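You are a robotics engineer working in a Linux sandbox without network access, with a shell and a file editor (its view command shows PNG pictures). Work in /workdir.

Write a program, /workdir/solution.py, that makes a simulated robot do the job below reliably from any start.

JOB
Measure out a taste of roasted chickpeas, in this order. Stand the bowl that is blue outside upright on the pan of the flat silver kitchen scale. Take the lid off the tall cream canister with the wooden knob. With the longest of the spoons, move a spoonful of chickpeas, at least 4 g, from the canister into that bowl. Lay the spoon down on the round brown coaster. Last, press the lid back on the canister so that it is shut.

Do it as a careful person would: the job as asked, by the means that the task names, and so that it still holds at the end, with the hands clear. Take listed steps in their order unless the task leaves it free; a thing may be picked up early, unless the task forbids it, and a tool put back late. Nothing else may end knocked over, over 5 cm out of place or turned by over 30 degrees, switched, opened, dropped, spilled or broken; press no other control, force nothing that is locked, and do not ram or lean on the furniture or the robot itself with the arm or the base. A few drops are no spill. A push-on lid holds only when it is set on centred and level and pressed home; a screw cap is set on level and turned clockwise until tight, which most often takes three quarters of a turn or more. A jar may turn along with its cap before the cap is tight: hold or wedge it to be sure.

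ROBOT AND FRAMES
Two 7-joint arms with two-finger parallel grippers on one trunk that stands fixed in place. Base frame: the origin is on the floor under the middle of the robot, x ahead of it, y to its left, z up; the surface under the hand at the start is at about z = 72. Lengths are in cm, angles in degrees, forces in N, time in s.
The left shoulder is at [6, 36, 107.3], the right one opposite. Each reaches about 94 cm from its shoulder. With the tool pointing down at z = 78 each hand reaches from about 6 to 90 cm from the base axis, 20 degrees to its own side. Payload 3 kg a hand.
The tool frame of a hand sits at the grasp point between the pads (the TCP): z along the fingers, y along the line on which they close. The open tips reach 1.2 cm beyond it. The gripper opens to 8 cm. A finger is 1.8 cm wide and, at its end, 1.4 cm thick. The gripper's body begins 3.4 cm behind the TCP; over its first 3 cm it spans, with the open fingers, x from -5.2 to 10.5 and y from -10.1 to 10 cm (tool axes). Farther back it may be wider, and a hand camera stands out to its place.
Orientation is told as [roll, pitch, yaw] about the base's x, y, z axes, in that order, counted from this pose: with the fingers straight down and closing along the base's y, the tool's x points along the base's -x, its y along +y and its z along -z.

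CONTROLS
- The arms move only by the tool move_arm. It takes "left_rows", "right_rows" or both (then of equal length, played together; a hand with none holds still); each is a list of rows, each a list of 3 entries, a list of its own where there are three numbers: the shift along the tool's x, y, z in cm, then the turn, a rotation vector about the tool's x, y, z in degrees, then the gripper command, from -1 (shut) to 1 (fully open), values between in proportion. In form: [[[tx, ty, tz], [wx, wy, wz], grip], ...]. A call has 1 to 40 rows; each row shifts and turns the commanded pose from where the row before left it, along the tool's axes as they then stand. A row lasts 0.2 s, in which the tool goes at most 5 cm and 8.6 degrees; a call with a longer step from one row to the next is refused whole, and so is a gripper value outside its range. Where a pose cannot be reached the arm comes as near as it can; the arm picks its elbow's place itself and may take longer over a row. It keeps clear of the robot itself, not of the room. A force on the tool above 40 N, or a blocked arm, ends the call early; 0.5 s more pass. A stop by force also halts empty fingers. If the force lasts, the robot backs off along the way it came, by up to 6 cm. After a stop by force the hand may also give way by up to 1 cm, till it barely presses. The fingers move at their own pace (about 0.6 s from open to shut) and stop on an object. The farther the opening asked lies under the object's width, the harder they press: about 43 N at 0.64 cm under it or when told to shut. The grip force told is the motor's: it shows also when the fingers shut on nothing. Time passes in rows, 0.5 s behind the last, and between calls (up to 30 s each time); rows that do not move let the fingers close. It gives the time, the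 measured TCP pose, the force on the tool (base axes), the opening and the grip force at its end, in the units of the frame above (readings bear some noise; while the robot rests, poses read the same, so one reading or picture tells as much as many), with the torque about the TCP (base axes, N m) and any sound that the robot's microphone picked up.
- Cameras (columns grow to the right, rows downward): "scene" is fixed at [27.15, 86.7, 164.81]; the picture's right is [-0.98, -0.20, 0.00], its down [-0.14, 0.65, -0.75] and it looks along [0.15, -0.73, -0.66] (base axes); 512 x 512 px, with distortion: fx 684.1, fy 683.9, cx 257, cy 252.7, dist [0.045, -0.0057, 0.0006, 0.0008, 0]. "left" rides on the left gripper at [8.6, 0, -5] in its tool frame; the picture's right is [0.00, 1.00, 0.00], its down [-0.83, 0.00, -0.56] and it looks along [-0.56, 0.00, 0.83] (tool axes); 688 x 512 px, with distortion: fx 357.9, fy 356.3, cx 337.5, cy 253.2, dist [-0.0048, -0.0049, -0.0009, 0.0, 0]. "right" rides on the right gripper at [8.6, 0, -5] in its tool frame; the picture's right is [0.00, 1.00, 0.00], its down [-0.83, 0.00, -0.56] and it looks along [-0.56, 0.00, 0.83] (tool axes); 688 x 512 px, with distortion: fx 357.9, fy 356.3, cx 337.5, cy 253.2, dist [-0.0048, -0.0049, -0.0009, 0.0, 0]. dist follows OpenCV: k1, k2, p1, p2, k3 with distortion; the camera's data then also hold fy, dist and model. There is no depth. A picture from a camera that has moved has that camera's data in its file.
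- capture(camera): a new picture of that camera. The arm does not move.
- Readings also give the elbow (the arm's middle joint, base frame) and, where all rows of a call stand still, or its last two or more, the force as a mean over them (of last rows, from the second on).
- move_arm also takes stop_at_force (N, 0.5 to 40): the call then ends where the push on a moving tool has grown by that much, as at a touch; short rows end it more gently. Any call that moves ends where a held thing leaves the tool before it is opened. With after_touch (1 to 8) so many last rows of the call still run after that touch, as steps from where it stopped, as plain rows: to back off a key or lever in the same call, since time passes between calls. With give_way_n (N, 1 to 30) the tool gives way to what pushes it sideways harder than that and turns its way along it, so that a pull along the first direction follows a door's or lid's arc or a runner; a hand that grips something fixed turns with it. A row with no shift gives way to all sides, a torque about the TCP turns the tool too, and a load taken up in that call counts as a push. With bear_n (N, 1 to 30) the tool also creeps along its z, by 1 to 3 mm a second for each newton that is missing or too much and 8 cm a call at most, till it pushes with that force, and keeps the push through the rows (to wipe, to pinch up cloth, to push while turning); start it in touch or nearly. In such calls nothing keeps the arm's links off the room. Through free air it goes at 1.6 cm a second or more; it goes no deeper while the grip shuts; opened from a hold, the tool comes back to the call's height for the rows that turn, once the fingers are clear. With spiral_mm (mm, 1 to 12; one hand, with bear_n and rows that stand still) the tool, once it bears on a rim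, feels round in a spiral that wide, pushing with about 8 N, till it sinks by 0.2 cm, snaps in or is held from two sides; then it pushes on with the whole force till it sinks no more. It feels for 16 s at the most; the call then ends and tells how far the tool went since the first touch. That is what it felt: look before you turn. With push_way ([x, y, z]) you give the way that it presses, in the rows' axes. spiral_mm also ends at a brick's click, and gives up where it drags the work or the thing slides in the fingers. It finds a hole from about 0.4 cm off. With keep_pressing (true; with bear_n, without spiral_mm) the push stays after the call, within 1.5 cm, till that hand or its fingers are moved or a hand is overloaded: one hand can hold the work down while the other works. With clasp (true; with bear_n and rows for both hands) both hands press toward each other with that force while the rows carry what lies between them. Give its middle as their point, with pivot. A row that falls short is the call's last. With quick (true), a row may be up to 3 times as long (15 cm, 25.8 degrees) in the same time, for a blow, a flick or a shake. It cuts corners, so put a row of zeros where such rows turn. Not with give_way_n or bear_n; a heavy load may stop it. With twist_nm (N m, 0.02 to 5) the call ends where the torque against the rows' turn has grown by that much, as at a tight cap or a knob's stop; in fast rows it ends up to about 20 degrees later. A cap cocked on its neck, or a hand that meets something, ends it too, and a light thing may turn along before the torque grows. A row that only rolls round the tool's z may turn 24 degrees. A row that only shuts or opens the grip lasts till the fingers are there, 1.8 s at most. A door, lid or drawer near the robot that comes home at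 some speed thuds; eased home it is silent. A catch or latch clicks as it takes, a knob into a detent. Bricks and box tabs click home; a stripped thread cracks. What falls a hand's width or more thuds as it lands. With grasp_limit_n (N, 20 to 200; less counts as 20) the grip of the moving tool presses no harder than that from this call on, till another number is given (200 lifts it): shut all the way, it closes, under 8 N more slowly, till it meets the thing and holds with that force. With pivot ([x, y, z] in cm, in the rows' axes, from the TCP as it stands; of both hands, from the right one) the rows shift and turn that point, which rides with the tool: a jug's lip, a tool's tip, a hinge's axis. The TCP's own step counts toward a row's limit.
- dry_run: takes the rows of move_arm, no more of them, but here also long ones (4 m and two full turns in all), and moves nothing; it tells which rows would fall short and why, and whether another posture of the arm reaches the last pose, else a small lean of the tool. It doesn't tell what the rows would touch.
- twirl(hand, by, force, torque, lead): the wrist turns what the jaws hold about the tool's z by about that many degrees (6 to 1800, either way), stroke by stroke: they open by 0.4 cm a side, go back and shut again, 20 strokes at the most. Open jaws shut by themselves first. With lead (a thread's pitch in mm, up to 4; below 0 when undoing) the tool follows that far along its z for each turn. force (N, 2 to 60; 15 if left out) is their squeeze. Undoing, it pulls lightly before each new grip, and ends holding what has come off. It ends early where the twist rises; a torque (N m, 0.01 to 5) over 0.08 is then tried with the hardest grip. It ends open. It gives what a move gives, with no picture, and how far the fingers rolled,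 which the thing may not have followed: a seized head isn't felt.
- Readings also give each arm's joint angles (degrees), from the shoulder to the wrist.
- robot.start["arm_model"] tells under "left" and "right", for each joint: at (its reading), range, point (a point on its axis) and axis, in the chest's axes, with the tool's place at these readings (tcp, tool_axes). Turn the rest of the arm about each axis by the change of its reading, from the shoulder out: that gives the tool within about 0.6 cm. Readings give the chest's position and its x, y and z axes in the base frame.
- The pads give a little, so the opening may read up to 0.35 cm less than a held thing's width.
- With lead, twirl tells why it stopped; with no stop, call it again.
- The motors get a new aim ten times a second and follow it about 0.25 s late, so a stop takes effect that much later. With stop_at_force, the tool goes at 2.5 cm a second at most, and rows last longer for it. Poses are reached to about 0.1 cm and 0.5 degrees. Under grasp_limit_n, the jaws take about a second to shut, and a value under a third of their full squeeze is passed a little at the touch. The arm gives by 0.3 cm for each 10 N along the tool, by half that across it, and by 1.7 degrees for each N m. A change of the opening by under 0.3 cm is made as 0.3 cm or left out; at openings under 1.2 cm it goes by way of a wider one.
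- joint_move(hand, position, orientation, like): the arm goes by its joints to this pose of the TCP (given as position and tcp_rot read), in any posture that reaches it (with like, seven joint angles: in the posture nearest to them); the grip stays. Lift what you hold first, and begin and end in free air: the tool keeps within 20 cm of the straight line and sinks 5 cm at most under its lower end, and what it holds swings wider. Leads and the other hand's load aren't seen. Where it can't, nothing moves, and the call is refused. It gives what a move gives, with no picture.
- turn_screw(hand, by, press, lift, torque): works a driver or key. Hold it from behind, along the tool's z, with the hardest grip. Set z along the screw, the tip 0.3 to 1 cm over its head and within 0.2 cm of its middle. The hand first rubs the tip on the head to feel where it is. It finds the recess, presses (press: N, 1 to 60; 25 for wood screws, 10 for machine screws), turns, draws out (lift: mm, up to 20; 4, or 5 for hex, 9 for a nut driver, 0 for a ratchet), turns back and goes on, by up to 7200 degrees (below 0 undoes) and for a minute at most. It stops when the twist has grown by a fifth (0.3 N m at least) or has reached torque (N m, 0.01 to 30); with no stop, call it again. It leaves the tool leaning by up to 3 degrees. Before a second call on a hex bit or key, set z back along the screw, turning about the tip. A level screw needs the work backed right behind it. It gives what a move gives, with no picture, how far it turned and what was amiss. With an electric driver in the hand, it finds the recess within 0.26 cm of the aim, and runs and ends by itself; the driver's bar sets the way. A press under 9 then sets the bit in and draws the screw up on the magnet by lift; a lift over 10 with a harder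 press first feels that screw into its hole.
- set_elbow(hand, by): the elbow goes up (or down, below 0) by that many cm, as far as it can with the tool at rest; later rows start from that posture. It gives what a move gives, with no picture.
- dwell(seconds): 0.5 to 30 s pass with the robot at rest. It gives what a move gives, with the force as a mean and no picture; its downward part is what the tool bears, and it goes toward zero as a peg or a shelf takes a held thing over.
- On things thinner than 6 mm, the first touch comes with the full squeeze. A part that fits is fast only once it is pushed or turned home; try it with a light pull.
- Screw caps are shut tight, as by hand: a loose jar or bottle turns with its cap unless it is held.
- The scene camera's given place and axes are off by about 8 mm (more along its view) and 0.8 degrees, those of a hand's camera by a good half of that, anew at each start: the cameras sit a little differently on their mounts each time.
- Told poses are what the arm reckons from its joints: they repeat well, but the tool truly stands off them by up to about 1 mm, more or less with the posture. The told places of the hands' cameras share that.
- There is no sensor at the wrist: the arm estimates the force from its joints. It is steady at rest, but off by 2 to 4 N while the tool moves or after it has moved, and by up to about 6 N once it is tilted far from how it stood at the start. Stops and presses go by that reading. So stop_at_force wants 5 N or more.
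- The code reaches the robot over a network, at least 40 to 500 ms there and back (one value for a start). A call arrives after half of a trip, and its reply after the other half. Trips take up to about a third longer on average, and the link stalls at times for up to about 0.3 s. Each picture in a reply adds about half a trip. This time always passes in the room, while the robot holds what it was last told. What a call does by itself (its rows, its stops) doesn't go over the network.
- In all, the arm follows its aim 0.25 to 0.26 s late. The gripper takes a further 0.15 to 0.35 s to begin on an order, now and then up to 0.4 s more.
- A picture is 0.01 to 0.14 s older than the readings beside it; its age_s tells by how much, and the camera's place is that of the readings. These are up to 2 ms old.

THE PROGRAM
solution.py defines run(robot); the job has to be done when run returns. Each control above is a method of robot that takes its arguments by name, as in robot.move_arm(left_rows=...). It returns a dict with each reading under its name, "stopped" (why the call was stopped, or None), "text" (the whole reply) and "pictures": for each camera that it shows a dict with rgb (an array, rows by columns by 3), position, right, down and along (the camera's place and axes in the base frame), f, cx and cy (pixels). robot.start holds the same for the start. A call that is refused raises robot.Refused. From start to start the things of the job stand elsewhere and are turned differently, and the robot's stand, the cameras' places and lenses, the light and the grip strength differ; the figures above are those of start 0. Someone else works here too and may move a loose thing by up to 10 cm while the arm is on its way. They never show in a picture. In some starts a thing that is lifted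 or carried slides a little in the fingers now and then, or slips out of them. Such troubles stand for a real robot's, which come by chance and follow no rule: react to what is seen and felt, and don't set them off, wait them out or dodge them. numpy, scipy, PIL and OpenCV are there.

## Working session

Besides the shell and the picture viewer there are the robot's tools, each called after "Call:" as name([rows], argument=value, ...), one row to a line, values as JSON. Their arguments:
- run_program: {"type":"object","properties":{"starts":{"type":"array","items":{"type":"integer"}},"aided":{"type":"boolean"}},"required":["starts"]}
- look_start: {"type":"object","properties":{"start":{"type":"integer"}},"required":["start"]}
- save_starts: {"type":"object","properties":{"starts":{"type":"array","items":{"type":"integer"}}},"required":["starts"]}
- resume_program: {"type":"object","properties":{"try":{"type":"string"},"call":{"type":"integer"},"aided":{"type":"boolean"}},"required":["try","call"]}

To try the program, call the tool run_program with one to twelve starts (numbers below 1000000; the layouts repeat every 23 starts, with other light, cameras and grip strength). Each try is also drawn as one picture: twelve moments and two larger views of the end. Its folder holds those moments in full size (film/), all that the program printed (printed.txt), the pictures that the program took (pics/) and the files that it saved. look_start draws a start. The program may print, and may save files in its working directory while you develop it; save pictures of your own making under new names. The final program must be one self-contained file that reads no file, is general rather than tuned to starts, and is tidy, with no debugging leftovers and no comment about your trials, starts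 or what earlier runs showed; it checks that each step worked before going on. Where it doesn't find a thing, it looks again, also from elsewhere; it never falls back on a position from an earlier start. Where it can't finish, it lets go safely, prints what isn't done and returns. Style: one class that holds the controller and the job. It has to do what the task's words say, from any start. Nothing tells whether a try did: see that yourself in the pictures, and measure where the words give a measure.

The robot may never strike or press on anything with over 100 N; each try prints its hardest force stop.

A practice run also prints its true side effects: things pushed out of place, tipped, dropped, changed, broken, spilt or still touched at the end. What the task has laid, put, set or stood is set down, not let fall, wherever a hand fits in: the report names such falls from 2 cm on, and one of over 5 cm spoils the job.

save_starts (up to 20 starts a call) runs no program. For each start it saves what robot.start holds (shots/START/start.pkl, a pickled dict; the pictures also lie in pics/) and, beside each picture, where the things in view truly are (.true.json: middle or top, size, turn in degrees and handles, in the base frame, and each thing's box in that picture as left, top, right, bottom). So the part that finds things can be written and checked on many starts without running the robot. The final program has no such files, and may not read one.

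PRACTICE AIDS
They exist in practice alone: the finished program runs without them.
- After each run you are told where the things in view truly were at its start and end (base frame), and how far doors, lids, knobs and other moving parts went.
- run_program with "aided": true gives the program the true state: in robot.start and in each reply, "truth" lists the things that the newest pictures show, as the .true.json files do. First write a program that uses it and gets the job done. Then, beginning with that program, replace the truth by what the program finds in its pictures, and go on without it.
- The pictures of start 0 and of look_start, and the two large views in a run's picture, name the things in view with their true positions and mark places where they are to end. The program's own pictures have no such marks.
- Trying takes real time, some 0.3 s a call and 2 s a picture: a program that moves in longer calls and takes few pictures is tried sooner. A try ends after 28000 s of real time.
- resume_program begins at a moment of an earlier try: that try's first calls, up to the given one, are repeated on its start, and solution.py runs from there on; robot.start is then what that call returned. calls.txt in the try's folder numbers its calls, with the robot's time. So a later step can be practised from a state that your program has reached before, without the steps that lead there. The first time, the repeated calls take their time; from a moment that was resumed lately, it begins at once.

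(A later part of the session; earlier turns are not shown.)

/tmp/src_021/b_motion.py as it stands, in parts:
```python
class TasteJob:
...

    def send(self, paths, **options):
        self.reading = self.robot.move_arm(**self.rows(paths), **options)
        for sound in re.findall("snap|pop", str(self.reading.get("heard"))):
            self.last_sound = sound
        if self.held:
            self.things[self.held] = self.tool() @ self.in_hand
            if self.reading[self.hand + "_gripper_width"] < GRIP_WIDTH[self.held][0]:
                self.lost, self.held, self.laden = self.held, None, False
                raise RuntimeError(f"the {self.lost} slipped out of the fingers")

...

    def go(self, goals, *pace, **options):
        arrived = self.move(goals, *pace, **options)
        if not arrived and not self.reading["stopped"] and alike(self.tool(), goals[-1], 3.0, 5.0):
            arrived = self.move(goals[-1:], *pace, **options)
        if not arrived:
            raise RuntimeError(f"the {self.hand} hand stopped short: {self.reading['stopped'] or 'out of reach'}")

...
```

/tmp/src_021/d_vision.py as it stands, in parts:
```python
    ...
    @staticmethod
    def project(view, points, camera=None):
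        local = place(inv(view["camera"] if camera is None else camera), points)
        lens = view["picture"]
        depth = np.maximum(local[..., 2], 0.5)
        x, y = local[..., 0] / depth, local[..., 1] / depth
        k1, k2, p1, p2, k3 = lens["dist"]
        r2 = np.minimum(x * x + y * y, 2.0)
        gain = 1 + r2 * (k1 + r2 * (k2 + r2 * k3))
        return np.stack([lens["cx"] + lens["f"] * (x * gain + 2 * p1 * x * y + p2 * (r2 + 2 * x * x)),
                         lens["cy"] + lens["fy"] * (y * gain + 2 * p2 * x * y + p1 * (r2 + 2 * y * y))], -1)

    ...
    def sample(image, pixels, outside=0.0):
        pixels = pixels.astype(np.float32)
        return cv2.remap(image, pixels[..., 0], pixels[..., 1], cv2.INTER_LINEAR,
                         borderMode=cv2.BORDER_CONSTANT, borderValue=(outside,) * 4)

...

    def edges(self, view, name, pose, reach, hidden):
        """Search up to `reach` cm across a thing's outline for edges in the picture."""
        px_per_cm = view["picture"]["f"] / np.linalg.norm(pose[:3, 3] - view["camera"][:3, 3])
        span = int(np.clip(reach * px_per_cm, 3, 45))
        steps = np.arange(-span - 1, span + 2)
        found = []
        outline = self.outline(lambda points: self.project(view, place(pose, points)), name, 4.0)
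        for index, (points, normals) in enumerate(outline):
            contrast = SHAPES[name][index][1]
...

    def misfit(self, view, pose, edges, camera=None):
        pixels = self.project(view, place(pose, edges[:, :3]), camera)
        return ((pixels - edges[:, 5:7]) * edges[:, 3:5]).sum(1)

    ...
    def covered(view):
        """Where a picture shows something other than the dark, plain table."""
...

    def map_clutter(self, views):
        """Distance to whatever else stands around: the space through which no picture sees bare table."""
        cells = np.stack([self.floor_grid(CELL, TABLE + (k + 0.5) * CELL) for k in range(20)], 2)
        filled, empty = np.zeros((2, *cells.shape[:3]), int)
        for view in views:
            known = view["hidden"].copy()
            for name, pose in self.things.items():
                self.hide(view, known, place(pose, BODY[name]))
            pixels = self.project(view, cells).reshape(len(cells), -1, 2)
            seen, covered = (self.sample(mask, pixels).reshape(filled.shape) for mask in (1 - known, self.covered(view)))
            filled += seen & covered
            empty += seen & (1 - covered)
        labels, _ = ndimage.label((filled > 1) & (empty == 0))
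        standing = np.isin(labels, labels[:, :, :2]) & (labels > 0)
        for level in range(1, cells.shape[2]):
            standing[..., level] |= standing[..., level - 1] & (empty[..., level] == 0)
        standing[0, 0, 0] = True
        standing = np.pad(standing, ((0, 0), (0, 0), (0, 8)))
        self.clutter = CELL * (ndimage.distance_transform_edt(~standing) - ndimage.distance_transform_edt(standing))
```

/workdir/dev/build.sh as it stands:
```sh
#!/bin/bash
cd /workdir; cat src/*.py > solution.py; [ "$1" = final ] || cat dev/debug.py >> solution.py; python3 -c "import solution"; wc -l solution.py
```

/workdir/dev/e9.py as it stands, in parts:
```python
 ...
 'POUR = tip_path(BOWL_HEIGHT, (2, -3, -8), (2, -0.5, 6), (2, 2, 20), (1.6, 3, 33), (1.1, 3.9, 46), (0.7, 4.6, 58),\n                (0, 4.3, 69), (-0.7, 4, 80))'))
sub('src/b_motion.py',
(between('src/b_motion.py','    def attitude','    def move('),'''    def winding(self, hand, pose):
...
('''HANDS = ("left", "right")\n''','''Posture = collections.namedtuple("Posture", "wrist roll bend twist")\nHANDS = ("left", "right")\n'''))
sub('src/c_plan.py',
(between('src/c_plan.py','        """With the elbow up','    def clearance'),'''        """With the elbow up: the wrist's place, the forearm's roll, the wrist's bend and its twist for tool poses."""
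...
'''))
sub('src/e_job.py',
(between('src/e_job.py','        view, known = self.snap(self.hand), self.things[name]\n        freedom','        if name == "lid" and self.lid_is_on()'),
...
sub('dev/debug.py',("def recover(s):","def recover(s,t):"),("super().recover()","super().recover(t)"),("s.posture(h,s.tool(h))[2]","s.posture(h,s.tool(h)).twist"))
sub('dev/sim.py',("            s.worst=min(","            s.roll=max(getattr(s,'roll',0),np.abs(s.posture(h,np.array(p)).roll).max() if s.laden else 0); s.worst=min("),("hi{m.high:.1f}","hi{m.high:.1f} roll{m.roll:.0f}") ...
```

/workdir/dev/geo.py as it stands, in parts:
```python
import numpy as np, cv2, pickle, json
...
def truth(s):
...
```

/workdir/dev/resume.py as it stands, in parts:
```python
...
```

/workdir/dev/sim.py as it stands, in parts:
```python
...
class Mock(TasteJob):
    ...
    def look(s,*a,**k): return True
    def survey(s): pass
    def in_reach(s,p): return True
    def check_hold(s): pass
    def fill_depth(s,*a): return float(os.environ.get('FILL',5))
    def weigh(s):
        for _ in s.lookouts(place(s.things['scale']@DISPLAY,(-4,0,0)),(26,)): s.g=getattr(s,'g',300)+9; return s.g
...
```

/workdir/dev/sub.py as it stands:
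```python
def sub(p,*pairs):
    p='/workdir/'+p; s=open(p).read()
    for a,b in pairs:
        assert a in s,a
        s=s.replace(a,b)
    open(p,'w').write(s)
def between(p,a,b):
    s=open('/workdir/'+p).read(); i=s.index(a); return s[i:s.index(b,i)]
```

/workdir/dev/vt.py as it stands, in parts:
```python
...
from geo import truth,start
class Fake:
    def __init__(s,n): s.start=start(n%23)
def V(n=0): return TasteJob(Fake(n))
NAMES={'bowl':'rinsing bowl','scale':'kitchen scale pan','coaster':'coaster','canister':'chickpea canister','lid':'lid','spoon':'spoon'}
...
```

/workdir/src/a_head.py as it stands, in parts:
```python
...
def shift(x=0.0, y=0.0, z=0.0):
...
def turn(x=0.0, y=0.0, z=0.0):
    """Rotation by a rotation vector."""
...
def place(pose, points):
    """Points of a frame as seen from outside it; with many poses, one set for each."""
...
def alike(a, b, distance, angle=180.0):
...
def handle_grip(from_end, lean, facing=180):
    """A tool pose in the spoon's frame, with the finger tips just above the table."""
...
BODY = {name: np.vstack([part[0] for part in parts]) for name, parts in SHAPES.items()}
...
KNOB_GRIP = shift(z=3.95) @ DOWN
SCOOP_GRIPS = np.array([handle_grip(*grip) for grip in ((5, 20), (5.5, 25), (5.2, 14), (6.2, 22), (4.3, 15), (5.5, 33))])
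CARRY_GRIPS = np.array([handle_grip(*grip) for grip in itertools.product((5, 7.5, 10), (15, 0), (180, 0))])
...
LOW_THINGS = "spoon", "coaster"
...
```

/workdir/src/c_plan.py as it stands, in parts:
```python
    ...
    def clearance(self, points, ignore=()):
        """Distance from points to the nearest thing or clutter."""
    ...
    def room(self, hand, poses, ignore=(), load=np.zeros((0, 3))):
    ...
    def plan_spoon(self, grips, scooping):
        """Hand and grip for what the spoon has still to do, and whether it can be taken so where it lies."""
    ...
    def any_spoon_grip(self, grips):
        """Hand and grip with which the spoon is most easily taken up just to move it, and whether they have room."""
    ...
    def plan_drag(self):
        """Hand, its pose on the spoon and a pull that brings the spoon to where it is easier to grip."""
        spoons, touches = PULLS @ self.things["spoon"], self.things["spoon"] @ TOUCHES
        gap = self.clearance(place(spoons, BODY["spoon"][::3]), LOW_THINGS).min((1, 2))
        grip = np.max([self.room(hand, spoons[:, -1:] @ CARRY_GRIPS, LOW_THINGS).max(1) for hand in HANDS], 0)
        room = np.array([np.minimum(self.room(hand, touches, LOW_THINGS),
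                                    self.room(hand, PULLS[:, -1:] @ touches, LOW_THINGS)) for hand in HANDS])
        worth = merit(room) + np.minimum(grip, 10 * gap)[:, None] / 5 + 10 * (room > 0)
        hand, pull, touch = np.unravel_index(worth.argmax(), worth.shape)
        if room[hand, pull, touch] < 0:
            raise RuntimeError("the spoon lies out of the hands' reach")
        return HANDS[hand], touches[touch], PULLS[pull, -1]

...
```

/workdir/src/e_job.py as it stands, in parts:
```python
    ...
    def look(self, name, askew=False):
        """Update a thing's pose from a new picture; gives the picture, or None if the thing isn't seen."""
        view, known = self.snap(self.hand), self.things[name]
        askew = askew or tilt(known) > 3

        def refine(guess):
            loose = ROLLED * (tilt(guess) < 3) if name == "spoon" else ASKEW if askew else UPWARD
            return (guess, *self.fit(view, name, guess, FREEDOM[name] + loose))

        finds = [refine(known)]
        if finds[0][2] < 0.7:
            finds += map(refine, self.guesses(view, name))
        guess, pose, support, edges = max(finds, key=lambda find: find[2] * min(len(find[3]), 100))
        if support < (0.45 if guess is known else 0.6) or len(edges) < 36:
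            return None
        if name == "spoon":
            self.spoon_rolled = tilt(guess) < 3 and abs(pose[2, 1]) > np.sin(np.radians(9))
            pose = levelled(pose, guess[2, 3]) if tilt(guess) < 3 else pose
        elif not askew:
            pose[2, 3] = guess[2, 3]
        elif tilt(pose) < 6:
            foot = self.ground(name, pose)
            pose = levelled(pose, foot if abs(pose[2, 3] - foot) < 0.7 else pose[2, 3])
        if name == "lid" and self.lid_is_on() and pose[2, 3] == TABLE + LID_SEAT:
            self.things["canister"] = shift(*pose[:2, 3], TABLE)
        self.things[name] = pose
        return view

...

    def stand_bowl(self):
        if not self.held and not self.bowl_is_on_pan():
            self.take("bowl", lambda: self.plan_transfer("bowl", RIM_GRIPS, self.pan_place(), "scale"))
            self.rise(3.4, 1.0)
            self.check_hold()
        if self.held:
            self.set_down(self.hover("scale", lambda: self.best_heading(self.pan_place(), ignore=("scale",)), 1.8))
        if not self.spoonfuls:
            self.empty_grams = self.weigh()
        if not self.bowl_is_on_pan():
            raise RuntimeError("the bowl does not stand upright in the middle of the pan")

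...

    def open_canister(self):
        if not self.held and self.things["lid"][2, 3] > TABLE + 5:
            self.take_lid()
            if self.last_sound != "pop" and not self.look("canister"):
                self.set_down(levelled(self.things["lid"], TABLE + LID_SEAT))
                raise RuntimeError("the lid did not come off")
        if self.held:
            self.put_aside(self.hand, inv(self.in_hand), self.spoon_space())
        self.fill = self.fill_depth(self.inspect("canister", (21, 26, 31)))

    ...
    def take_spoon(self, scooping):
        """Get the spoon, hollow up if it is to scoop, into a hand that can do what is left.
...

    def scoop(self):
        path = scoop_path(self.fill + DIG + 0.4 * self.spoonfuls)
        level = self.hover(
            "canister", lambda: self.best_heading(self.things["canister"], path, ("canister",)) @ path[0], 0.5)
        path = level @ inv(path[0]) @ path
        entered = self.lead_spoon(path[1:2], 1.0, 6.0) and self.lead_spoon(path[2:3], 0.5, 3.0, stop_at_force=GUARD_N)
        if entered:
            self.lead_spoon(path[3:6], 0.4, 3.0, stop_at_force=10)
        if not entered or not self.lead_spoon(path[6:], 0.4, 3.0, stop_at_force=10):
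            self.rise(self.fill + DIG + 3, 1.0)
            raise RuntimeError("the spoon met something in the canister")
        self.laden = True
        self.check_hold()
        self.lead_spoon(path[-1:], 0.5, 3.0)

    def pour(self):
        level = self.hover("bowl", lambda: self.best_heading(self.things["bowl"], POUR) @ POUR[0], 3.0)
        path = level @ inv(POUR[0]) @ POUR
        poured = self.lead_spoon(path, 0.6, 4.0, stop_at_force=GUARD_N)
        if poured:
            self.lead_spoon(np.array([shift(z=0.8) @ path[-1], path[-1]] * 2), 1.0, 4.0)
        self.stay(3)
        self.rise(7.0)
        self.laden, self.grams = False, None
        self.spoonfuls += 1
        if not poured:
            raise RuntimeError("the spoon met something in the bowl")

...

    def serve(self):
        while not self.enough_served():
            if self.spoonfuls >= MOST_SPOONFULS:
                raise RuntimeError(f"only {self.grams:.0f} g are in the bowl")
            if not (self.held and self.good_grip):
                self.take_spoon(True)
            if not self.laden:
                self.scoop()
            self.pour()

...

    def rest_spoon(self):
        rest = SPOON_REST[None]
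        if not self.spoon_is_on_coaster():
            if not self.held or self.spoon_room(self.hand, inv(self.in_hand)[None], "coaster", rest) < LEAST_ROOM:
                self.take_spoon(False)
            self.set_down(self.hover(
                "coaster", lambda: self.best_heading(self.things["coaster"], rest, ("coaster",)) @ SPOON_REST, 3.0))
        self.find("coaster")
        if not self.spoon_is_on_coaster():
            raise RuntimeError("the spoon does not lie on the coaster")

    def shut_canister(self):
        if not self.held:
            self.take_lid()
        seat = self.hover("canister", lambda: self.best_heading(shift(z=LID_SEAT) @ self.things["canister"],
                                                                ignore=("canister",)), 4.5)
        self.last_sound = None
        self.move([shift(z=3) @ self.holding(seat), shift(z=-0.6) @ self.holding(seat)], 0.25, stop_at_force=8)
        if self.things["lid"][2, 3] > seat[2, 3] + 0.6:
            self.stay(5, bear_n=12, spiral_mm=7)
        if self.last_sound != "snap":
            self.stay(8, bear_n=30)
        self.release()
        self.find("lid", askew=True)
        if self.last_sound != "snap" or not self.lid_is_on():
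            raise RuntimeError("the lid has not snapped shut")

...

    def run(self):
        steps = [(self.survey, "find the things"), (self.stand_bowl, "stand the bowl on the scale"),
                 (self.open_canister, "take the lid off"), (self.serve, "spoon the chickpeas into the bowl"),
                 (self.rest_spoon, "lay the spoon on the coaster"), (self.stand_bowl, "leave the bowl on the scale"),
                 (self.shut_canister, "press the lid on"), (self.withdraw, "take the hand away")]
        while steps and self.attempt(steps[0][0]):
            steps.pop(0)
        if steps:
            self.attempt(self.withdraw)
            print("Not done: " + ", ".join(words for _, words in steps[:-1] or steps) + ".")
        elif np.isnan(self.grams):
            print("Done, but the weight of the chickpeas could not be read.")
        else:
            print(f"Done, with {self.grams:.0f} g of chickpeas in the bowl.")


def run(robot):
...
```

```bash
cd /workdir/dev; cat > e3.py <<'EOF'
from sub import *
sub('src/e_job.py',
('''        if support < (0.45 if guess is known else 0.6) or len(edges) < 36:''',
'''        if support < (0.45 if guess is known or alike(pose, known, 1.0, 10) else 0.6) or len(edges) < 36:'''))
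EOF
python3 e3.py; rm e3.py; cd /workdir; python3 dev/resume.py 017_70 21 "j.fill=5.1; j.empty_grams=333
for x,a,w in ((6.4,0,0),(-7.5,90,6),(-1,0,12),(6.4,90,18),(-7.5,0,6),(-1,90,18)):
    j.inspect('spoon'); sp=j.things['spoon']; b=j.robot.truth['spoon']
    T=np.array([sp@shift(x,0,1.4)@turn(z=a+k)@DOWN for k in (0,180)]); t=T[j.room('left',T,LOW_THINGS).argmax()]
    if j.room('left',np.array([t,PULLS[w,-1]@t]),LOW_THINGS).min()<0: print('skip'); continue
    j.plan_drag=lambda:('left',t,PULLS[w,-1]); j.drag_spoon(); c=j.robot.truth['spoon']
    print(x,a,PULLS[w,-1,:2,3].round(),np.subtract(c['centre'],b['centre']).round(1),c['yaw']-b['yaw'],c['tilt'])"
cat > dev/t36.py <<'EOF'
from sim import *
import io,contextlib,collections
rng=np.random.default_rng(0); C=collections.Counter()
class M(Mock):
    def plan_drag(s):
        r=super().plan_drag(); s.things['spoon']=r[2]@s.things['spoon']; s.drags+=1
        s.gap=min(s.gap,s.clearance(place(s.things['spoon'],BODY['spoon']),LOW_THINGS).min()); return r
    def spoon_is_upturned(s): return False
for k in range(23):
    m=M(k); m.stand_bowl(); m.open_canister(); a=m.things['spoon'][:2,3].copy(); b=m.things['canister'][:2,3]
    n=0; keep=dict(m.things); tools=dict(m.tools); tries=0
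    while n<4 and tries<3000:
        tries+=1; m.things=dict(keep); m.tools=dict(tools); m.held=None
        p=a+(b-a)*rng.uniform(0,1.0)+rng.normal(0,4,2); sp=shift(*p,72)@turn(z=rng.uniform(0,360))
        m.things['spoon']=sp
        if m.clearance(place(sp,BODY['spoon']),LOW_THINGS).min()<0 or m.any_spoon_grip(CARRY_GRIPS)[2] or m.plan_spoon(SCOOP_GRIPS,True)[2]: continue
        n+=1; m.drags=0; m.gap=9
        try: m.take_spoon(True); r=f'ok{m.drags}'
        except RuntimeError as e: r=f'{m.drags} {e}'
        C[r]+=1; C['gap<0']+=m.gap<-0.1
    print(k,dict(C),flush=True)
EOF
cd dev; timeout 560 python3 t36.py | tail -2
```

```text
1438 solution.py
21 {'ok1': 67, 'gap<0': np.int64(0), "0 the spoon lies out of the hands' reach": 10, 'ok2': 10, 'ok3': 1}
22 {'ok1': 70, 'gap<0': np.int64(0), "0 the spoon lies out of the hands' reach": 10, 'ok2': 11, 'ok3': 1}
```

Call:
resume_program(try="017_start70", call=67, aided=true)

```text
start 70: the program ran to its end; ended at 191 s after 43 calls; force stops 0; side effects: none; picture: runs/023_start70/film.png
truly, at the start (base frame, cm): rinsing bowl middle [38.5, 17.4, 75.4], turned 91.0 degrees; kitchen scale pan top [50.8, -21.0, 73.8], turned -90.0 degrees; chickpea canister middle [66.4, -3.8, 78.7], turned -56.0 degrees; spoon middle [44.7, 4.8, 72.9], turned -4.0 degrees; coaster middle [77.6, 17.9, 72.3], turned 10.0 degrees; lid middle [66.4, -3.8, 86.3], turned -56.0 degrees; kitchen scale middle [49.0, -21.0, 72.9], turned -90.0 degrees; kitchen scale tare button middle [40.4, -26.5, 73.9], slid to -0.0 (shut 0.0, open 0.2); mug middle [71.4, 38.2, 84.4], turned -114.0 degrees; mug middle [78.3, 37.5, 84.4], turned -128.0 degrees; saucer middle [67.5, -30.5, 72.9], turned -90.0 degrees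; paper napkin middle [72.5, 49.9, 81.2], its own corners [[65.7, 56.6, 83.7], [65.4, 43.0, 83.4], [80.4, 43.1, 80.8], [80.4, 56.7, 80.8]], 100% lying open; paper napkin middle [72.5, 49.9, 81.0], its own corners [[65.7, 56.7, 83.5], [65.4, 43.1, 83.2], [80.4, 43.2, 80.7], [80.4, 56.8, 80.7]], 98% lying open; paper napkin middle [72.5, 49.9, 80.9], its own corners [[65.6, 56.6, 83.3], [65.4, 43.1, 83.1], [80.4, 43.1, 80.6], [80.4, 56.7, 80.6]], 100% lying open; paper napkin middle [72.5, 49.9, 80.8], its own corners [[65.6, 56.7, 83.2], [65.4, 43.1, 82.9], [80.4, 43.2, 80.5], [80.4, 56.8, 80.5]], 97% lying open; teaspoon middle [78.0, -31.0, 72.7], turned 93.0 degrees
truly, at the end (base frame, cm): rinsing bowl middle [50.8, -20.8, 77.2], turned -14.0 degrees; kitchen scale pan top [50.8, -21.0, 73.8], turned -90.0 degrees; chickpea canister middle [66.4, -3.8, 78.7], turned -56.0 degrees; spoon middle [50.3, 14.2, 72.9], turned -23.0 degrees; coaster middle [77.6, 17.9, 72.3], turned 10.0 degrees; lid middle [53.6, 19.2, 74.2], turned -57.0 degrees; kitchen scale middle [49.0, -21.0, 72.9], turned -90.0 degrees; mug middle [71.4, 38.2, 84.4], turned -114.0 degrees; kitchen scale tare button middle [40.4, -26.5, 73.9], slid to -0.0 (shut 0.0, open 0.2)
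truly, parts that move: kitchen scale tare button slides from 0 (shut) to 2 (open) mm: -0 at the start, -0 to -0 on the way, -0 at the end
6.4 0 [6. 0.] [5.8 0.  0. ] 0.0 0
-7.5 90 [0. 6.] [0. 5. 0.] -8.0 0
skip
skip
-7.5 0 [0. 6.] [-0.2  4.4  0. ] -11.0 4
skip
['spoon moved 6@12', 'spoon moved 5@23', 'spoon moved 4@40']
```

```bash
cd /workdir/dev; cat > e3.py <<'EOF'
from sub import *
sub('src/c_plan.py',('        if room[hand, pull, touch] < 0:','        if room[hand, pull, touch] < -0.5:'))
s=between('src/d_vision.py','    def edges(','    def misfit(')
sub('src/d_vision.py',(s,s.replace('merit','score')))
EOF
python3 e3.py; rm e3.py; (timeout 570 python3 stress.py 0 46 > /tmp/s1.txt 2>&1 &) ; timeout 570 python3 stress.py 46 92 > /tmp/s2.txt 2>&1; sleep 5; cat /tmp/s1.txt /tmp/s2.txt | cut -c1-220
```

```text
53 7 coaster [] Done, with 9 g of chickpe ['hit-0.0:hover'] 
Traceback (most recent call last):
  File "<string>", line 1333, in attempt
  File "<string>", line 1266, in serve
  File "<string>", line 1208, in take_spoon
  File "<string>", line 979, in take
  File "<string>", line 1201, in plan
RuntimeError: there is no room to grip the spoon

During handling of the above exception, another exception occurred:

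Traceback (most recent call last):
  File "/workdir/dev/stress.py", line 38, in <module>
    with contextlib.redirect_stdout(f): m.run()
                                        ~~~~~^^
  File "<string>", line 1345, in run
  File "<string>", line 1335, in attempt
AttributeError: 'Fake' object has no attribute 'Refused'
```

```bash
cd /workdir; dev/build.sh final; awk 'length>120{print FILENAME": "FNR": "length}' src/*.py; python3 -m pyflakes solution.py 2>&1 | head; python3 - <<'EOF'
import ast,re
s=open('/workdir/solution.py').read(); t=ast.parse(s)
names=[n.name for n in ast.walk(t) if isinstance(n,ast.FunctionDef)]+[x.id for n in t.body if isinstance(n,ast.Assign) for x in ast.walk(n) if isinstance(x,ast.Name) and isinstance(x.ctx,ast.Store)]
print([n for n in set(names) if len(re.findall(r'\b'+n+r'\b',s))<2])
print([a for a in set(re.findall(r'self\.(\w+)',s)) if len(re.findall(r'\b'+a+r'\b',s))<3])
print([n.name for n in ast.walk(t) if isinstance(n,ast.FunctionDef) and not ast.get_docstring(n) and n.end_lineno-n.lineno>4])
EOF
```

```text
1357 solution.py
src/a_head.py: 207: 121
src/d_vision.py: 256: 121
python3.13: No module named pyflakes
['__init__']
['level_spoon', 'fill_depth', 'drag_spoon', 'shut_canister', 'any_spoon_grip', 'trace', 'read_display', 'turn_spoon_over', 'plan_drag', 'screened', 'rest_spoon', 'recover', 'pour', 'open_canister', 'identify', 'unwind', 'free_place', 'grasp', 'spoon_space', 'enough_served', 'survey', 'spoon_is_upturned', 'edge_maps', 'map_clutter', 'serve', 'descend', 'in_reach']
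['__init__', 'send', 'go', 'project', 'stand_bowl', 'open_canister', 'scoop', 'pour', 'serve', 'rest_spoon', 'shut_canister', 'run', 'plan']
```

```bash
cd /workdir/dev; cat > e3.py <<'EOF'
from sub import *
sub('dev/sim.py',('    def survey(s): pass\n','''    def survey(s): pass
    def plan_drag(s):
        r0=s.any_spoon_grip(CARRY_GRIPS); rm=s.room(r0[0],(s.things['spoon']@r0[1])[None],LOW_THINGS)[0]
        r=super().plan_drag(); s.things['spoon']=r[2]@s.things['spoon']; print(f'drag{rm:.1f}'); return r
'''))
sub('dev/vt.py',('class Fake:\n','class Fake:\n    Refused=KeyError\n'))
EOF
python3 e3.py; rm e3.py; (timeout 1500 python3 stress.py 0 46 > /tmp/s1.txt 2>&1 &) ; timeout 1500 python3 stress.py 46 92 > /tmp/s2.txt 2>&1; sleep 20; cat /tmp/s1.txt /tmp/s2.txt | cut -c1-220
```

```text
Counter({True: 46})
53 7 coaster [] Done, with 9 g of chickpe ['hit-0.0:hover'] 
86 17 spoon ['drag-3.1'] Done, with 9 g of chickpe [] 
Counter({True: 46})
```

```bash
cd /workdir/dev; cat > e3.py <<'EOF'
from sub import *
sub('src/a_head.py',
('SCOOP_GRIPS = np.array([handle_grip(*grip) for grip in ((5, 20), (5.5, 25), (5.2, 14), (6.2, 22), (4.3, 15), (5.5, 33))])',
 'SCOOP_GRIPS = np.array([handle_grip(*grip) for grip in zip((5, 5.5, 5.2, 6.2, 4.3, 5.5), (20, 25, 14, 22, 15, 33))])'))
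sub('src/d_vision.py',
('            seen, covered = (self.sample(mask, pixels).reshape(filled.shape) for mask in (1 - known, self.covered(view)))\n',
 '            masks = 1 - known, self.covered(view)\n            seen, covered = (self.sample(mask, pixels).reshape(filled.shape) for mask in masks)\n'),
('    def project(view, points, camera=None):\n','    def project(view, points, camera=None):\n        """Pixels at which points show in a picture."""\n'))
sub('src/b_motion.py',
('    def send(self, paths, **options):\n','    def send(self, paths, **options):\n        """Make one call, and note any sound and whether the held thing is still there."""\n'),
('    def go(self, goals, *pace, **options):\n','    def go(self, goals, *pace, **options):\n        """Like `move`, but the hand has to arrive."""\n'))
sub('src/e_job.py',
('    def stand_bowl(self):\n','    def stand_bowl(self):\n        """Stand the bowl on the pan unless it is there, and weigh it while it is empty."""\n'),
('    def open_canister(self):\n','    def open_canister(self):\n        """Lay the lid on the table, and see how full the canister is."""\n'),
('    def scoop(self):\n','    def scoop(self):\n        """Dig a spoonful out of the canister and hold it level over the rim."""\n'),
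('    def pour(self):\n','    def pour(self):\n        """Tip the spoon out low in the bowl."""\n'),
('    def serve(self):\n','    def serve(self):\n        """Spoon chickpeas into the bowl till there are enough."""\n'),
('    def rest_spoon(self):\n','    def rest_spoon(self):\n        """Lay the spoon with its hollow and its middle on the coaster."""\n'),
('    def shut_canister(self):\n','    def shut_canister(self):\n        """Set the lid on and press it till it snaps home."""\n'),
('    def run(self):\n','    def run(self):\n        """Do the steps in their order, and tell what has come of it."""\n'))
EOF
python3 e3.py; rm e3.py; cd ..; dev/build.sh final; awk 'length>120{print FILENAME": "FNR": "length}' src/*.py; cp -r src /tmp/src_024
```

```text
1369 solution.py
```

Call:
run_program(starts=[100,101,102,103,104,105,106,107,108,109])

```text
start 100: the program ran to its end; ended at 260 s after 140 calls; force stops 0; side effects: none; picture: runs/024_start100/film.png
truly, at the start (base frame, cm): rinsing bowl middle [36.6, 26.4, 75.4], turned -49.0 degrees; kitchen scale pan top [45.8, -16.0, 73.8], turned -90.0 degrees; chickpea canister middle [59.3, 19.3, 78.7], turned 173.0 degrees; spoon middle [53.5, 5.6, 72.9], turned 30.0 degrees; coaster middle [79.3, 22.1, 72.3], turned 180.0 degrees; mug middle [66.4, 43.2, 84.4], turned -114.0 degrees; mug middle [73.3, 42.5, 84.4], turned -128.0 degrees; lid middle [59.3, 19.3, 86.3], turned 173.0 degrees; paper napkin middle [67.5, 54.9, 81.2], its own corners [[60.7, 61.6, 83.7], [60.4, 48.1, 83.4], [75.4, 48.1, 80.8], [75.4, 61.7, 80.8]], 100% lying open; paper napkin middle [67.5, 55.0, 81.0], its own corners [[60.7, 61.7, 83.5], [60.4, 48.1, 83.2], [75.4, 48.2, 80.7], [75.4, 61.8, 80.7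]], 98% lying open; paper napkin middle [67.5, 54.9, 80.9], its own corners [[60.6, 61.6, 83.3], [60.4, 48.1, 83.1], [75.4, 48.1, 80.6], [75.4, 61.7, 80.6]], 100% lying open; paper napkin middle [67.5, 55.0, 80.8], its own corners [[60.6, 61.7, 83.2], [60.4, 48.1, 82.9], [75.4, 48.2, 80.5], [75.4, 61.8, 80.5]], 97% lying open; saucer middle [62.5, -25.5, 72.9], turned -90.0 degrees; kitchen scale middle [44.0, -16.0, 72.9], turned -90.0 degrees; teaspoon middle [73.0, -26.0, 72.7], turned 93.0 degrees; tea cup middle [82.2, 43.1, 83.6], turned -97.0 degrees
truly, at the end (base frame, cm): rinsing bowl middle [45.5, -17.6, 77.2], turned -20.0 degrees; kitchen scale pan top [45.8, -16.0, 73.8], turned -90.0 degrees; chickpea canister middle [59.2, 19.4, 78.7], turned 173.0 degrees; spoon middle [78.6, 19.3, 73.2], turned 75.0 degrees; coaster middle [79.3, 22.1, 72.3], turned 180.0 degrees
truly, parts that move: kitchen scale tare button slides from 0 (shut) to 2 (open) mm: -0 at the start, -0 to -0 on the way, -0 at the end
Done, with 11 g of chickpeas in the bowl.

start 101: the program ran to its end; ended at 294 s after 179 calls; force stops 0; side effects: none; picture: runs/024_start101/film.png
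truly, at the start (base frame, cm): rinsing bowl middle [42.4, 15.5, 75.4], turned -62.0 degrees; kitchen scale pan top [45.8, -21.0, 73.8], turned -90.0 degrees; chickpea canister middle [66.6, -11.8, 78.7], turned 169.0 degrees; spoon middle [44.2, -2.3, 72.9], turned -13.0 degrees; coaster middle [74.8, 14.4, 72.3], turned -76.0 degrees; lid middle [66.6, -11.8, 86.3], turned 169.0 degrees; mug middle [66.4, 38.2, 84.4], turned -114.0 degrees; saucer middle [62.5, -30.5, 72.9], turned -90.0 degrees; teaspoon middle [73.0, -31.0, 72.7], turned 93.0 degrees; teaspoon middle [77.0, -31.0, 72.7], turned 86.0 degrees; mug middle [73.3, 37.5, 84.4], turned -128.0 degrees; sugar bowl lid middle [90.0, -27.5, 79.6], turned -90.0 degrees; kitchen scale middle [44.0, -21.0, 72.9], turned -90.0 degrees; milk jug middle [83.0, -40.0, 77.0], turned 60.0 degrees; saucer middle [62.5, -47.0, 72.9], turned -90.0 degrees; sugar bowl middle [90.0, -27.5, 75.2], turned -90.0 degrees
truly, at the end (base frame, cm): rinsing bowl middle [45.8, -22.3, 77.2], turned -145.0 degrees; kitchen scale pan top [45.8, -21.0, 73.8], turned -90.0 degrees; chickpea canister middle [66.9, -11.8, 78.7], turned 169.0 degrees; spoon middle [71.9, 13.7, 73.2], turned 15.0 degrees; coaster middle [74.8, 14.4, 72.3], turned -76.0 degrees
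truly, parts that move: kitchen scale tare button slides from 0 (shut) to 2 (open) mm: -0 at the start, -0 to -0 on the way, -0 at the end
Trouble: the bowl slipped out of the fingers.
Trouble: the spoon slipped out of the fingers.
Done, with 9 g of chickpeas in the bowl.

start 102: the program ran to its end; ended at 224 s after 145 calls; force stops 0; side effects: none; picture: runs/024_start102/film.png
truly, at the start (base frame, cm): rinsing bowl middle [43.0, 21.8, 75.4], turned 91.0 degrees; kitchen scale pan top [45.8, -21.0, 73.8], turned -90.0 degrees; chickpea canister middle [58.6, -2.3, 78.7], turned 170.0 degrees; spoon middle [36.5, 6.0, 72.9], turned -166.0 degrees; coaster middle [84.8, 11.7, 72.3], turned -12.0 degrees; lid middle [58.6, -2.3, 86.3], turned 170.0 degrees; mug middle [66.4, 38.2, 84.4], turned -114.0 degrees; mug middle [73.3, 37.5, 84.4], turned -128.0 degrees; kitchen scale middle [44.0, -21.0, 72.9], turned -90.0 degrees; saucer middle [62.5, -30.5, 72.9], turned -90.0 degrees; paper napkin middle [67.5, 49.9, 81.2], its own corners [[60.7, 56.6, 83.7], [60.4, 43.0, 83.4], [75.4, 43.1, 80.8], [75.4, 56.7, 80.8]], 100% lying open; paper napkin middle [67.5, 49.9, 81.0], its own corners [[60.7, 56.7, 83.5], [60.4, 43.1, 83.2], [75.4, 43.2, 80.7], [75.4, 56.8, 80.7]], 98% lying open; paper napkin middle [67.5, 49.9, 80.9], its own corners [[60.6, 56.6, 83.3], [60.4, 43.1, 83.1], [75.4, 43.1, 80.6], [75.4, 56.7, 80.6]], 100% lying open; kitchen scale tare button middle [35.4, -26.5, 73.9], slid to -0.0 (shut 0.0, open 0.2); teaspoon middle [73.0, -31.0, 72.7], turned 93.0 degrees; teaspoon middle [77.0, -31.0, 72.7], turned 86.0 degrees
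truly, at the end (base frame, cm): rinsing bowl middle [45.8, -20.8, 77.2], turned -16.0 degrees; kitchen scale pan top [45.8, -21.0, 73.8], turned -90.0 degrees; chickpea canister middle [58.8, -2.5, 78.7], turned 170.0 degrees; spoon middle [82.3, 10.1, 73.2], turned 30.0 degrees; coaster middle [84.9, 11.7, 72.3], turned -12.0 degrees
truly, parts that move: kitchen scale tare button slides from 0 (shut) to 2 (open) mm: -0 at the start, -0 to -0 on the way, -0 at the end
Done, with 11 g of chickpeas in the bowl.

start 103: the program ran to its end; ended at 301 s after 194 calls; force stops 0; side effects: none; picture: runs/024_start103/film.png
truly, at the start (base frame, cm): rinsing bowl middle [38.4, 25.9, 75.4], turned -87.0 degrees; kitchen scale pan top [45.8, -16.0, 73.8], turned -90.0 degrees; chickpea canister middle [67.7, 10.1, 78.7], turned -160.0 degrees; spoon middle [36.9, 11.2, 72.9], turned -10.0 degrees; coaster middle [84.8, 9.6, 72.3], turned -64.0 degrees; mug middle [66.4, 43.2, 84.4], turned -114.0 degrees; mug middle [73.3, 42.5, 84.4], turned -128.0 degrees; paper napkin middle [67.5, 54.9, 81.2], its own corners [[60.7, 61.6, 83.7], [60.4, 48.0, 83.4], [75.4, 48.1, 80.8], [75.4, 61.7, 80.8]], 100% lying open; lid middle [67.7, 10.1, 86.3], turned -160.0 degrees; paper napkin middle [67.5, 54.9, 81.0], its own corners [[60.7, 61.7, 83.5], [60.4, 48.1, 83.2], [75.4, 48.2, 80.7], [75.4, 61.8, 80.7]], 98% lying open; paper napkin middle [67.5, 54.9, 80.9], its own corners [[60.6, 61.6, 83.3], [60.4, 48.1, 83.1], [75.4, 48.1, 80.6], [75.4, 61.7, 80.6]], 100% lying open; paper napkin middle [67.5, 54.9, 80.8], its own corners [[60.6, 61.7, 83.2], [60.4, 48.1, 82.9], [75.4, 48.2, 80.5], [75.4, 61.8, 80.5]], 97% lying open; tea cup middle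 [82.3, 43.1, 83.6], turned -97.0 degrees; kitchen scale middle [44.0, -16.0, 72.9], turned -90.0 degrees; serving tray middle [80.0, 50.0, 82.0], turned -90.0 degrees; saucer middle [62.5, -25.5, 72.9], turned -90.0 degrees
truly, at the end (base frame, cm): rinsing bowl middle [45.4, -16.2, 77.2], turned -80.0 degrees; kitchen scale pan top [45.8, -16.0, 73.8], turned -90.0 degrees; chickpea canister middle [67.7, 10.4, 78.7], turned -160.0 degrees; spoon middle [83.9, 12.9, 73.2], turned -76.0 degrees; coaster middle [84.8, 9.6, 72.3], turned -64.0 degrees
truly, parts that move: kitchen scale tare button slides from 0 (shut) to 2 (open) mm: -0 at the start, -0 to -0 on the way, -0 at the end
Trouble: the bowl slipped out of the fingers.
Trouble: the bowl slipped out of the fingers.
Trouble: the bowl slipped out of the fingers.
Done, with 13 g of chickpeas in the bowl.

start 104: the program ran to its end; ended at 356 s after 221 calls; force stops 0; side effects: none; picture: runs/024_start104/film.png
truly, at the start (base frame, cm): rinsing bowl middle [44.9, 22.8, 75.4], turned 14.0 degrees; kitchen scale pan top [45.8, -21.0, 73.8], turned -90.0 degrees; chickpea canister middle [65.9, -3.0, 78.7], turned -17.0 degrees; spoon middle [41.8, 5.2, 72.9], turned 7.0 degrees; coaster middle [83.2, 4.0, 72.3], turned 122.0 degrees; mug middle [66.4, 38.2, 84.4], turned -114.0 degrees; mug middle [73.3, 37.5, 84.4], turned -128.0 degrees; lid middle [65.9, -3.0, 86.3], turned -17.0 degrees; kitchen scale middle [44.0, -21.0, 72.9], turned -90.0 degrees; saucer middle [62.5, -30.5, 72.9], turned -90.0 degrees; paper napkin middle [67.5, 49.9, 81.2], its own corners [[60.7, 56.6, 83.7], [60.4, 43.0, 83.4], [75.4, 43.1, 80.8], [75.4, 56.7, 80.8]], 100% lying open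; paper napkin middle [67.5, 49.9, 81.0], its own corners [[60.7, 56.7, 83.5], [60.4, 43.1, 83.2], [75.4, 43.2, 80.7], [75.4, 56.8, 80.7]], 98% lying open; paper napkin middle [67.5, 49.9, 80.9], its own corners [[60.6, 56.6, 83.3], [60.4, 43.1, 83.1], [75.4, 43.1, 80.6], [75.4, 56.7, 80.6]], 100% lying open; paper napkin middle [67.5, 49.9, 80.8], its own corners [[60.6, 56.7, 83.2], [60.4, 43.1, 82.9], [75.4, 43.2, 80.5], [75.4, 56.8, 80.5]], 97% lying open; tea cup middle [82.2, 38.1, 83.6], turned -97.0 degrees; teaspoon middle [73.0, -31.0, 72.7], turned 93.0 degrees
truly, at the end (base frame, cm): rinsing bowl middle [45.8, -20.8, 77.2], turned -19.0 degrees; kitchen scale pan top [45.8, -21.0, 73.8], turned -90.0 degrees; chickpea canister middle [66.0, -3.0, 78.7], turned -17.0 degrees; spoon middle [82.9, 6.6, 73.6], turned -60.0 degrees; coaster middle [84.4, 3.9, 72.3], turned 116.0 degrees
truly, parts that move: kitchen scale tare button slides from 0 (shut) to 2 (open) mm: -0 at the start, -0 to -0 on the way, -0 at the end
Trouble: the bowl slipped out of the fingers.
Trouble: the spoon slipped out of the fingers.
Done, with 11 g of chickpeas in the bowl.

start 105: the program ran to its end; ended at 231 s after 142 calls; force stops 0; side effects: none; picture: runs/024_start105/film.png
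truly, at the start (base frame, cm): rinsing bowl middle [41.5, 9.8, 75.4], turned -85.0 degrees; kitchen scale pan top [50.8, -26.0, 73.8], turned -90.0 degrees; chickpea canister middle [73.6, -4.2, 78.7], turned 124.0 degrees; spoon middle [50.2, -9.2, 72.9], turned -25.0 degrees; coaster middle [74.2, 11.4, 72.3], turned 119.0 degrees; mug middle [71.4, 33.2, 84.4], turned -114.0 degrees; mug middle [78.3, 32.5, 84.4], turned -128.0 degrees; tea cup middle [87.2, 33.1, 83.6], turned -97.0 degrees; paper napkin middle [72.5, 44.9, 81.2], its own corners [[65.7, 51.6, 83.7], [65.4, 38.0, 83.4], [80.4, 38.1, 80.8], [80.4, 51.7, 80.8]], 100% lying open; paper napkin middle [72.5, 44.9, 81.0], its own corners [[65.7, 51.7, 83.5], [65.4, 38.1, 83.2], [80.4, 38.2, 80.7], [80.4, 51.8, 80.7]], 98% lying open; paper napkin middle [72.5, 44.9, 80.9], its own corners [[65.6, 51.6, 83.3], [65.4, 38.1, 83.1], [80.4, 38.1, 80.6], [80.4, 51.7, 80.6]], 100% lying open; paper napkin middle [72.5, 44.9, 80.8], its own corners [[65.6, 51.7, 83.2], [65.4, 38.1, 82.9], [80.4, 38.2, 80.5], [80.4, 51.8, 80.5]], 97% lying open; lid middle [73.6, -4.2, 86.3], turned 124.0 degrees; serving tray middle [85.0, 40.0, 82.0], turned -90.0 degrees; saucer middle [67.5, -35.5, 72.9], turned -90.0 degrees; tea cup middle [94.7, 32.3, 83.6], turned -92.0 degrees
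truly, at the end (base frame, cm): rinsing bowl middle [50.7, -27.7, 77.2], turned -39.0 degrees; kitchen scale pan top [50.8, -26.0, 73.8], turned -90.0 degrees; chickpea canister middle [74.0, -4.2, 78.7], turned 124.0 degrees; spoon middle [70.9, 11.3, 73.2], turned -1.0 degrees; coaster middle [74.2, 11.4, 72.3], turned 119.0 degrees
truly, parts that move: kitchen scale tare button slides from 0 (shut) to 2 (open) mm: -0 at the start, -0 to -0 on the way, -0 at the end
Done, with 10 g of chickpeas in the bowl.

start 106: the program ran to its end; ended at 256 s after 154 calls; force stops 0; side effects: none; picture: runs/024_start106/film.png
truly, at the start (base frame, cm): rinsing bowl middle [38.1, 16.4, 75.4], turned -168.0 degrees; kitchen scale pan top [40.8, -21.0, 73.8], turned -90.0 degrees; chickpea canister middle [58.0, -12.5, 78.7], turned 171.0 degrees; spoon middle [35.0, -3.9, 72.9], turned 165.0 degrees; coaster middle [78.3, 6.1, 72.3], turned 158.0 degrees; lid middle [58.0, -12.5, 86.3], turned 171.0 degrees; saucer middle [57.5, -30.5, 72.9], turned -90.0 degrees; mug middle [61.4, 38.2, 84.4], turned -114.0 degrees; teaspoon middle [68.0, -31.0, 72.7], turned 93.0 degrees; saucer middle [57.5, -47.0, 72.9], turned -90.0 degrees; teaspoon middle [72.0, -31.0, 72.7], turned 86.0 degrees; milk jug middle [78.0, -40.0, 77.0], turned 60.0 degrees; mug middle [68.3, 37.5, 84.4], turned -128.0 degrees; sugar bowl lid middle [85.0, -27.5, 79.6], turned -90.0 degrees; tea bag middle [68.2, -52.5, 72.4], turned 24.0 degrees; kitchen scale middle [39.0, -21.0, 72.9], turned -90.0 degrees
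truly, at the end (base frame, cm): rinsing bowl middle [40.9, -22.3, 77.2], turned 102.0 degrees; kitchen scale pan top [40.8, -21.0, 73.8], turned -90.0 degrees; chickpea canister middle [58.2, -12.5, 78.7], turned 171.0 degrees; spoon middle [75.3, 7.1, 73.2], turned -15.0 degrees; coaster middle [78.4, 6.1, 72.3], turned 158.0 degrees; mug middle [61.4, 38.2, 84.4], turned -114.0 degrees
truly, parts that move: kitchen scale tare button slides from 0 (shut) to 2 (open) mm: -0 at the start, -0 to -0 on the way, -0 at the end
Done, with 10 g of chickpeas in the bowl.

start 107: the program ran to its end; ended at 323 s after 170 calls; force stops 0; side effects: none; picture: runs/024_start107/film.png
truly, at the start (base frame, cm): rinsing bowl middle [43.3, 18.5, 75.4], turned -148.0 degrees; kitchen scale pan top [50.8, -21.0, 73.8], turned -90.0 degrees; chickpea canister middle [69.6, -7.9, 78.7], turned -62.0 degrees; spoon middle [40.2, 0.8, 72.9], turned -5.0 degrees; coaster middle [65.9, 14.6, 72.3], turned -7.0 degrees; lid middle [69.6, -7.9, 86.3], turned -62.0 degrees; kitchen scale middle [49.0, -21.0, 72.9], turned -90.0 degrees; saucer middle [67.5, -30.5, 72.9], turned -90.0 degrees; kitchen scale tare button middle [40.4, -26.5, 73.9], slid to -0.0 (shut 0.0, open 0.2); teaspoon middle [78.0, -31.0, 72.7], turned 93.0 degrees; mug middle [71.4, 38.2, 84.4], turned -114.0 degrees; saucer middle [67.5, -47.0, 72.9], turned -90.0 degrees; teaspoon middle [82.0, -31.0, 72.7], turned 86.0 degrees; mug middle [78.3, 37.5, 84.4], turned -128.0 degrees; milk jug middle [88.0, -40.0, 77.0], turned 60.0 degrees; sugar bowl lid middle [95.0, -27.5, 79.6], turned -90.0 degrees
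truly, at the end (base frame, cm): rinsing bowl middle [50.5, -21.0, 77.2], turned 143.0 degrees; kitchen scale pan top [50.8, -21.0, 73.8], turned -90.0 degrees; chickpea canister middle [69.7, -8.0, 78.7], turned -62.0 degrees; spoon middle [62.8, 15.4, 73.2], turned -16.0 degrees; coaster middle [65.9, 14.6, 72.3], turned -7.0 degrees
truly, parts that move: kitchen scale tare button slides from 0 (shut) to 2 (open) mm: -0 at the start, -0 to -0 on the way, -0 at the end
Trouble: the bowl slipped out of the fingers.
Done, with 15 g of chickpeas in the bowl.

start 108: the program ran to its end; ended at 249 s after 135 calls; force stops 0; side effects: none; picture: runs/024_start108/film.png
truly, at the start (base frame, cm): rinsing bowl middle [37.3, 21.0, 75.4], turned -106.0 degrees; kitchen scale pan top [45.8, -21.0, 73.8], turned -90.0 degrees; chickpea canister middle [59.5, -3.4, 78.7], turned -153.0 degrees; spoon middle [43.1, 1.3, 72.9], turned 54.0 degrees; coaster middle [85.0, 1.8, 72.3], turned 62.0 degrees; lid middle [59.5, -3.4, 86.3], turned -153.0 degrees; mug middle [66.4, 38.2, 84.4], turned -114.0 degrees; mug middle [73.3, 37.5, 84.4], turned -128.0 degrees; saucer middle [62.5, -30.5, 72.9], turned -90.0 degrees; teaspoon middle [73.0, -31.0, 72.7], turned 93.0 degrees; kitchen scale middle [44.0, -21.0, 72.9], turned -90.0 degrees; paper napkin middle [67.5, 49.9, 81.2], its own corners [[60.7, 56.6, 83.7], [60.4, 43.1, 83.4], [75.4, 43.1, 80.8], [75.4, 56.7, 80.8]], 100% lying open; paper napkin middle [67.5, 50.0, 81.0], its own corners [[60.7, 56.7, 83.5], [60.4, 43.1, 83.2], [75.4, 43.2, 80.7], [75.4, 56.8, 80.7]], 98% lying open; paper napkin middle [67.5, 49.9, 80.9], its own corners [[60.6, 56.6, 83.3], [60.4, 43.1, 83.1], [75.4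, 43.1, 80.6], [75.4, 56.7, 80.6]], 100% lying open; paper napkin middle [67.5, 50.0, 80.8], its own corners [[60.6, 56.7, 83.2], [60.4, 43.1, 82.9], [75.4, 43.2, 80.5], [75.4, 56.8, 80.5]], 97% lying open; tea cup middle [82.2, 38.1, 83.6], turned -97.0 degrees
truly, at the end (base frame, cm): rinsing bowl middle [45.8, -22.3, 77.2], turned 149.0 degrees; kitchen scale pan top [45.8, -21.0, 73.8], turned -90.0 degrees; chickpea canister middle [59.6, -3.5, 78.7], turned -153.0 degrees; spoon middle [82.2, 2.5, 73.2], turned -15.0 degrees; coaster middle [85.0, 1.8, 72.3], turned 62.0 degrees
truly, parts that move: kitchen scale tare button slides from 0 (shut) to 2 (open) mm: -0 at the start, -0 to -0 on the way, -0 at the end
Done, with 12 g of chickpeas in the bowl.

start 109: the program ran to its end; ended at 335 s after 182 calls; force stops 0; side effects: none; picture: runs/024_start109/film.png
truly, at the start (base frame, cm): rinsing bowl middle [46.8, 12.9, 75.4], turned -48.0 degrees; kitchen scale pan top [50.8, -26.0, 73.8], turned -90.0 degrees; chickpea canister middle [73.8, -5.7, 78.7], turned 97.0 degrees; spoon middle [48.4, -3.8, 72.9], turned -167.0 degrees; coaster middle [70.6, 8.0, 72.3], turned 103.0 degrees; kitchen scale middle [49.0, -26.0, 72.9], turned -90.0 degrees; lid middle [73.8, -5.7, 86.3], turned 97.0 degrees; saucer middle [67.5, -35.5, 72.9], turned -90.0 degrees; kitchen scale tare button middle [40.4, -31.5, 73.9], slid to -0.0 (shut 0.0, open 0.2); mug middle [71.4, 33.2, 84.4], turned -114.0 degrees; teaspoon middle [78.0, -36.0, 72.7], turned 93.0 degrees; mug middle [78.3, 32.5, 84.4], turned -128.0 degrees; teaspoon middle [82.0, -36.0, 72.7], turned 86.0 degrees; saucer middle [67.5, -52.0, 72.9], turned -90.0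 degrees; paper napkin middle [72.5, 44.9, 81.2], its own corners [[65.7, 51.6, 83.7], [65.4, 38.0, 83.4], [80.4, 38.1, 80.8], [80.4, 51.7, 80.8]], 100% lying open; paper napkin middle [72.5, 44.9, 81.0], its own corners [[65.7, 51.7, 83.5], [65.4, 38.1, 83.2], [80.4, 38.2, 80.7], [80.4, 51.8, 80.7]], 98% lying open
truly, at the end (base frame, cm): rinsing bowl middle [50.8, -26.3, 77.2], turned 10.0 degrees; kitchen scale pan top [50.8, -26.0, 73.8], turned -90.0 degrees; chickpea canister middle [73.6, -5.6, 78.7], turned 98.0 degrees; spoon middle [67.3, 8.9, 73.2], turned -15.0 degrees; coaster middle [70.6, 8.0, 72.3], turned 103.0 degrees
truly, parts that move: kitchen scale tare button slides from 0 (shut) to 2 (open) mm: -0 at the start, -0 to -0 on the way, -0 at the end
Done, with 7 g of chickpeas in the bowl.
```

```bash
cd /workdir; ls runs/024_start104 runs/024_start104/film; ls runs/024_start104/pics | tr '\n' ' ' | cut -c1-600; python3 -c "
import cv2; print(cv2.imread('runs/024_start104/film.png').shape)"
```

```text
runs/024_start104:
calls.txt
film
film.png
pics
printed.txt
solution.py

runs/024_start104/film:
00_0s.png
01_28s.png
02_49s.png
03_67s.png
04_85s.png
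05_107s.png
06_136s.png
07_168s.png
08_209s.png
09_249s.png
10_311s.png
11_356s.png
000_left.json 000_left.png 000_right.json 000_right.png 000_scene.json 000_scene.png 002_left.json 002_left.png 003_right.json 003_right.png 005_left.json 005_left.png 006_right.json 006_right.png 009_left.json 009_left.png 010_right.json 010_right.png 014_left.json 014_left.png 018_left.json 018_left.png 022_left.json 022_left.png 025_left.json 025_left.png 045_left.json 045_left.png 048_left.json 048_left.png 051_left.json 051_left.png 054_left.json 054_left.png 056_left.json 056_left.png 060_left.json 060_left.png 063_left.json 063_left.png 067_left.json 067_left.png 077_left.json 077_left.
(1000, 1280, 3)
```

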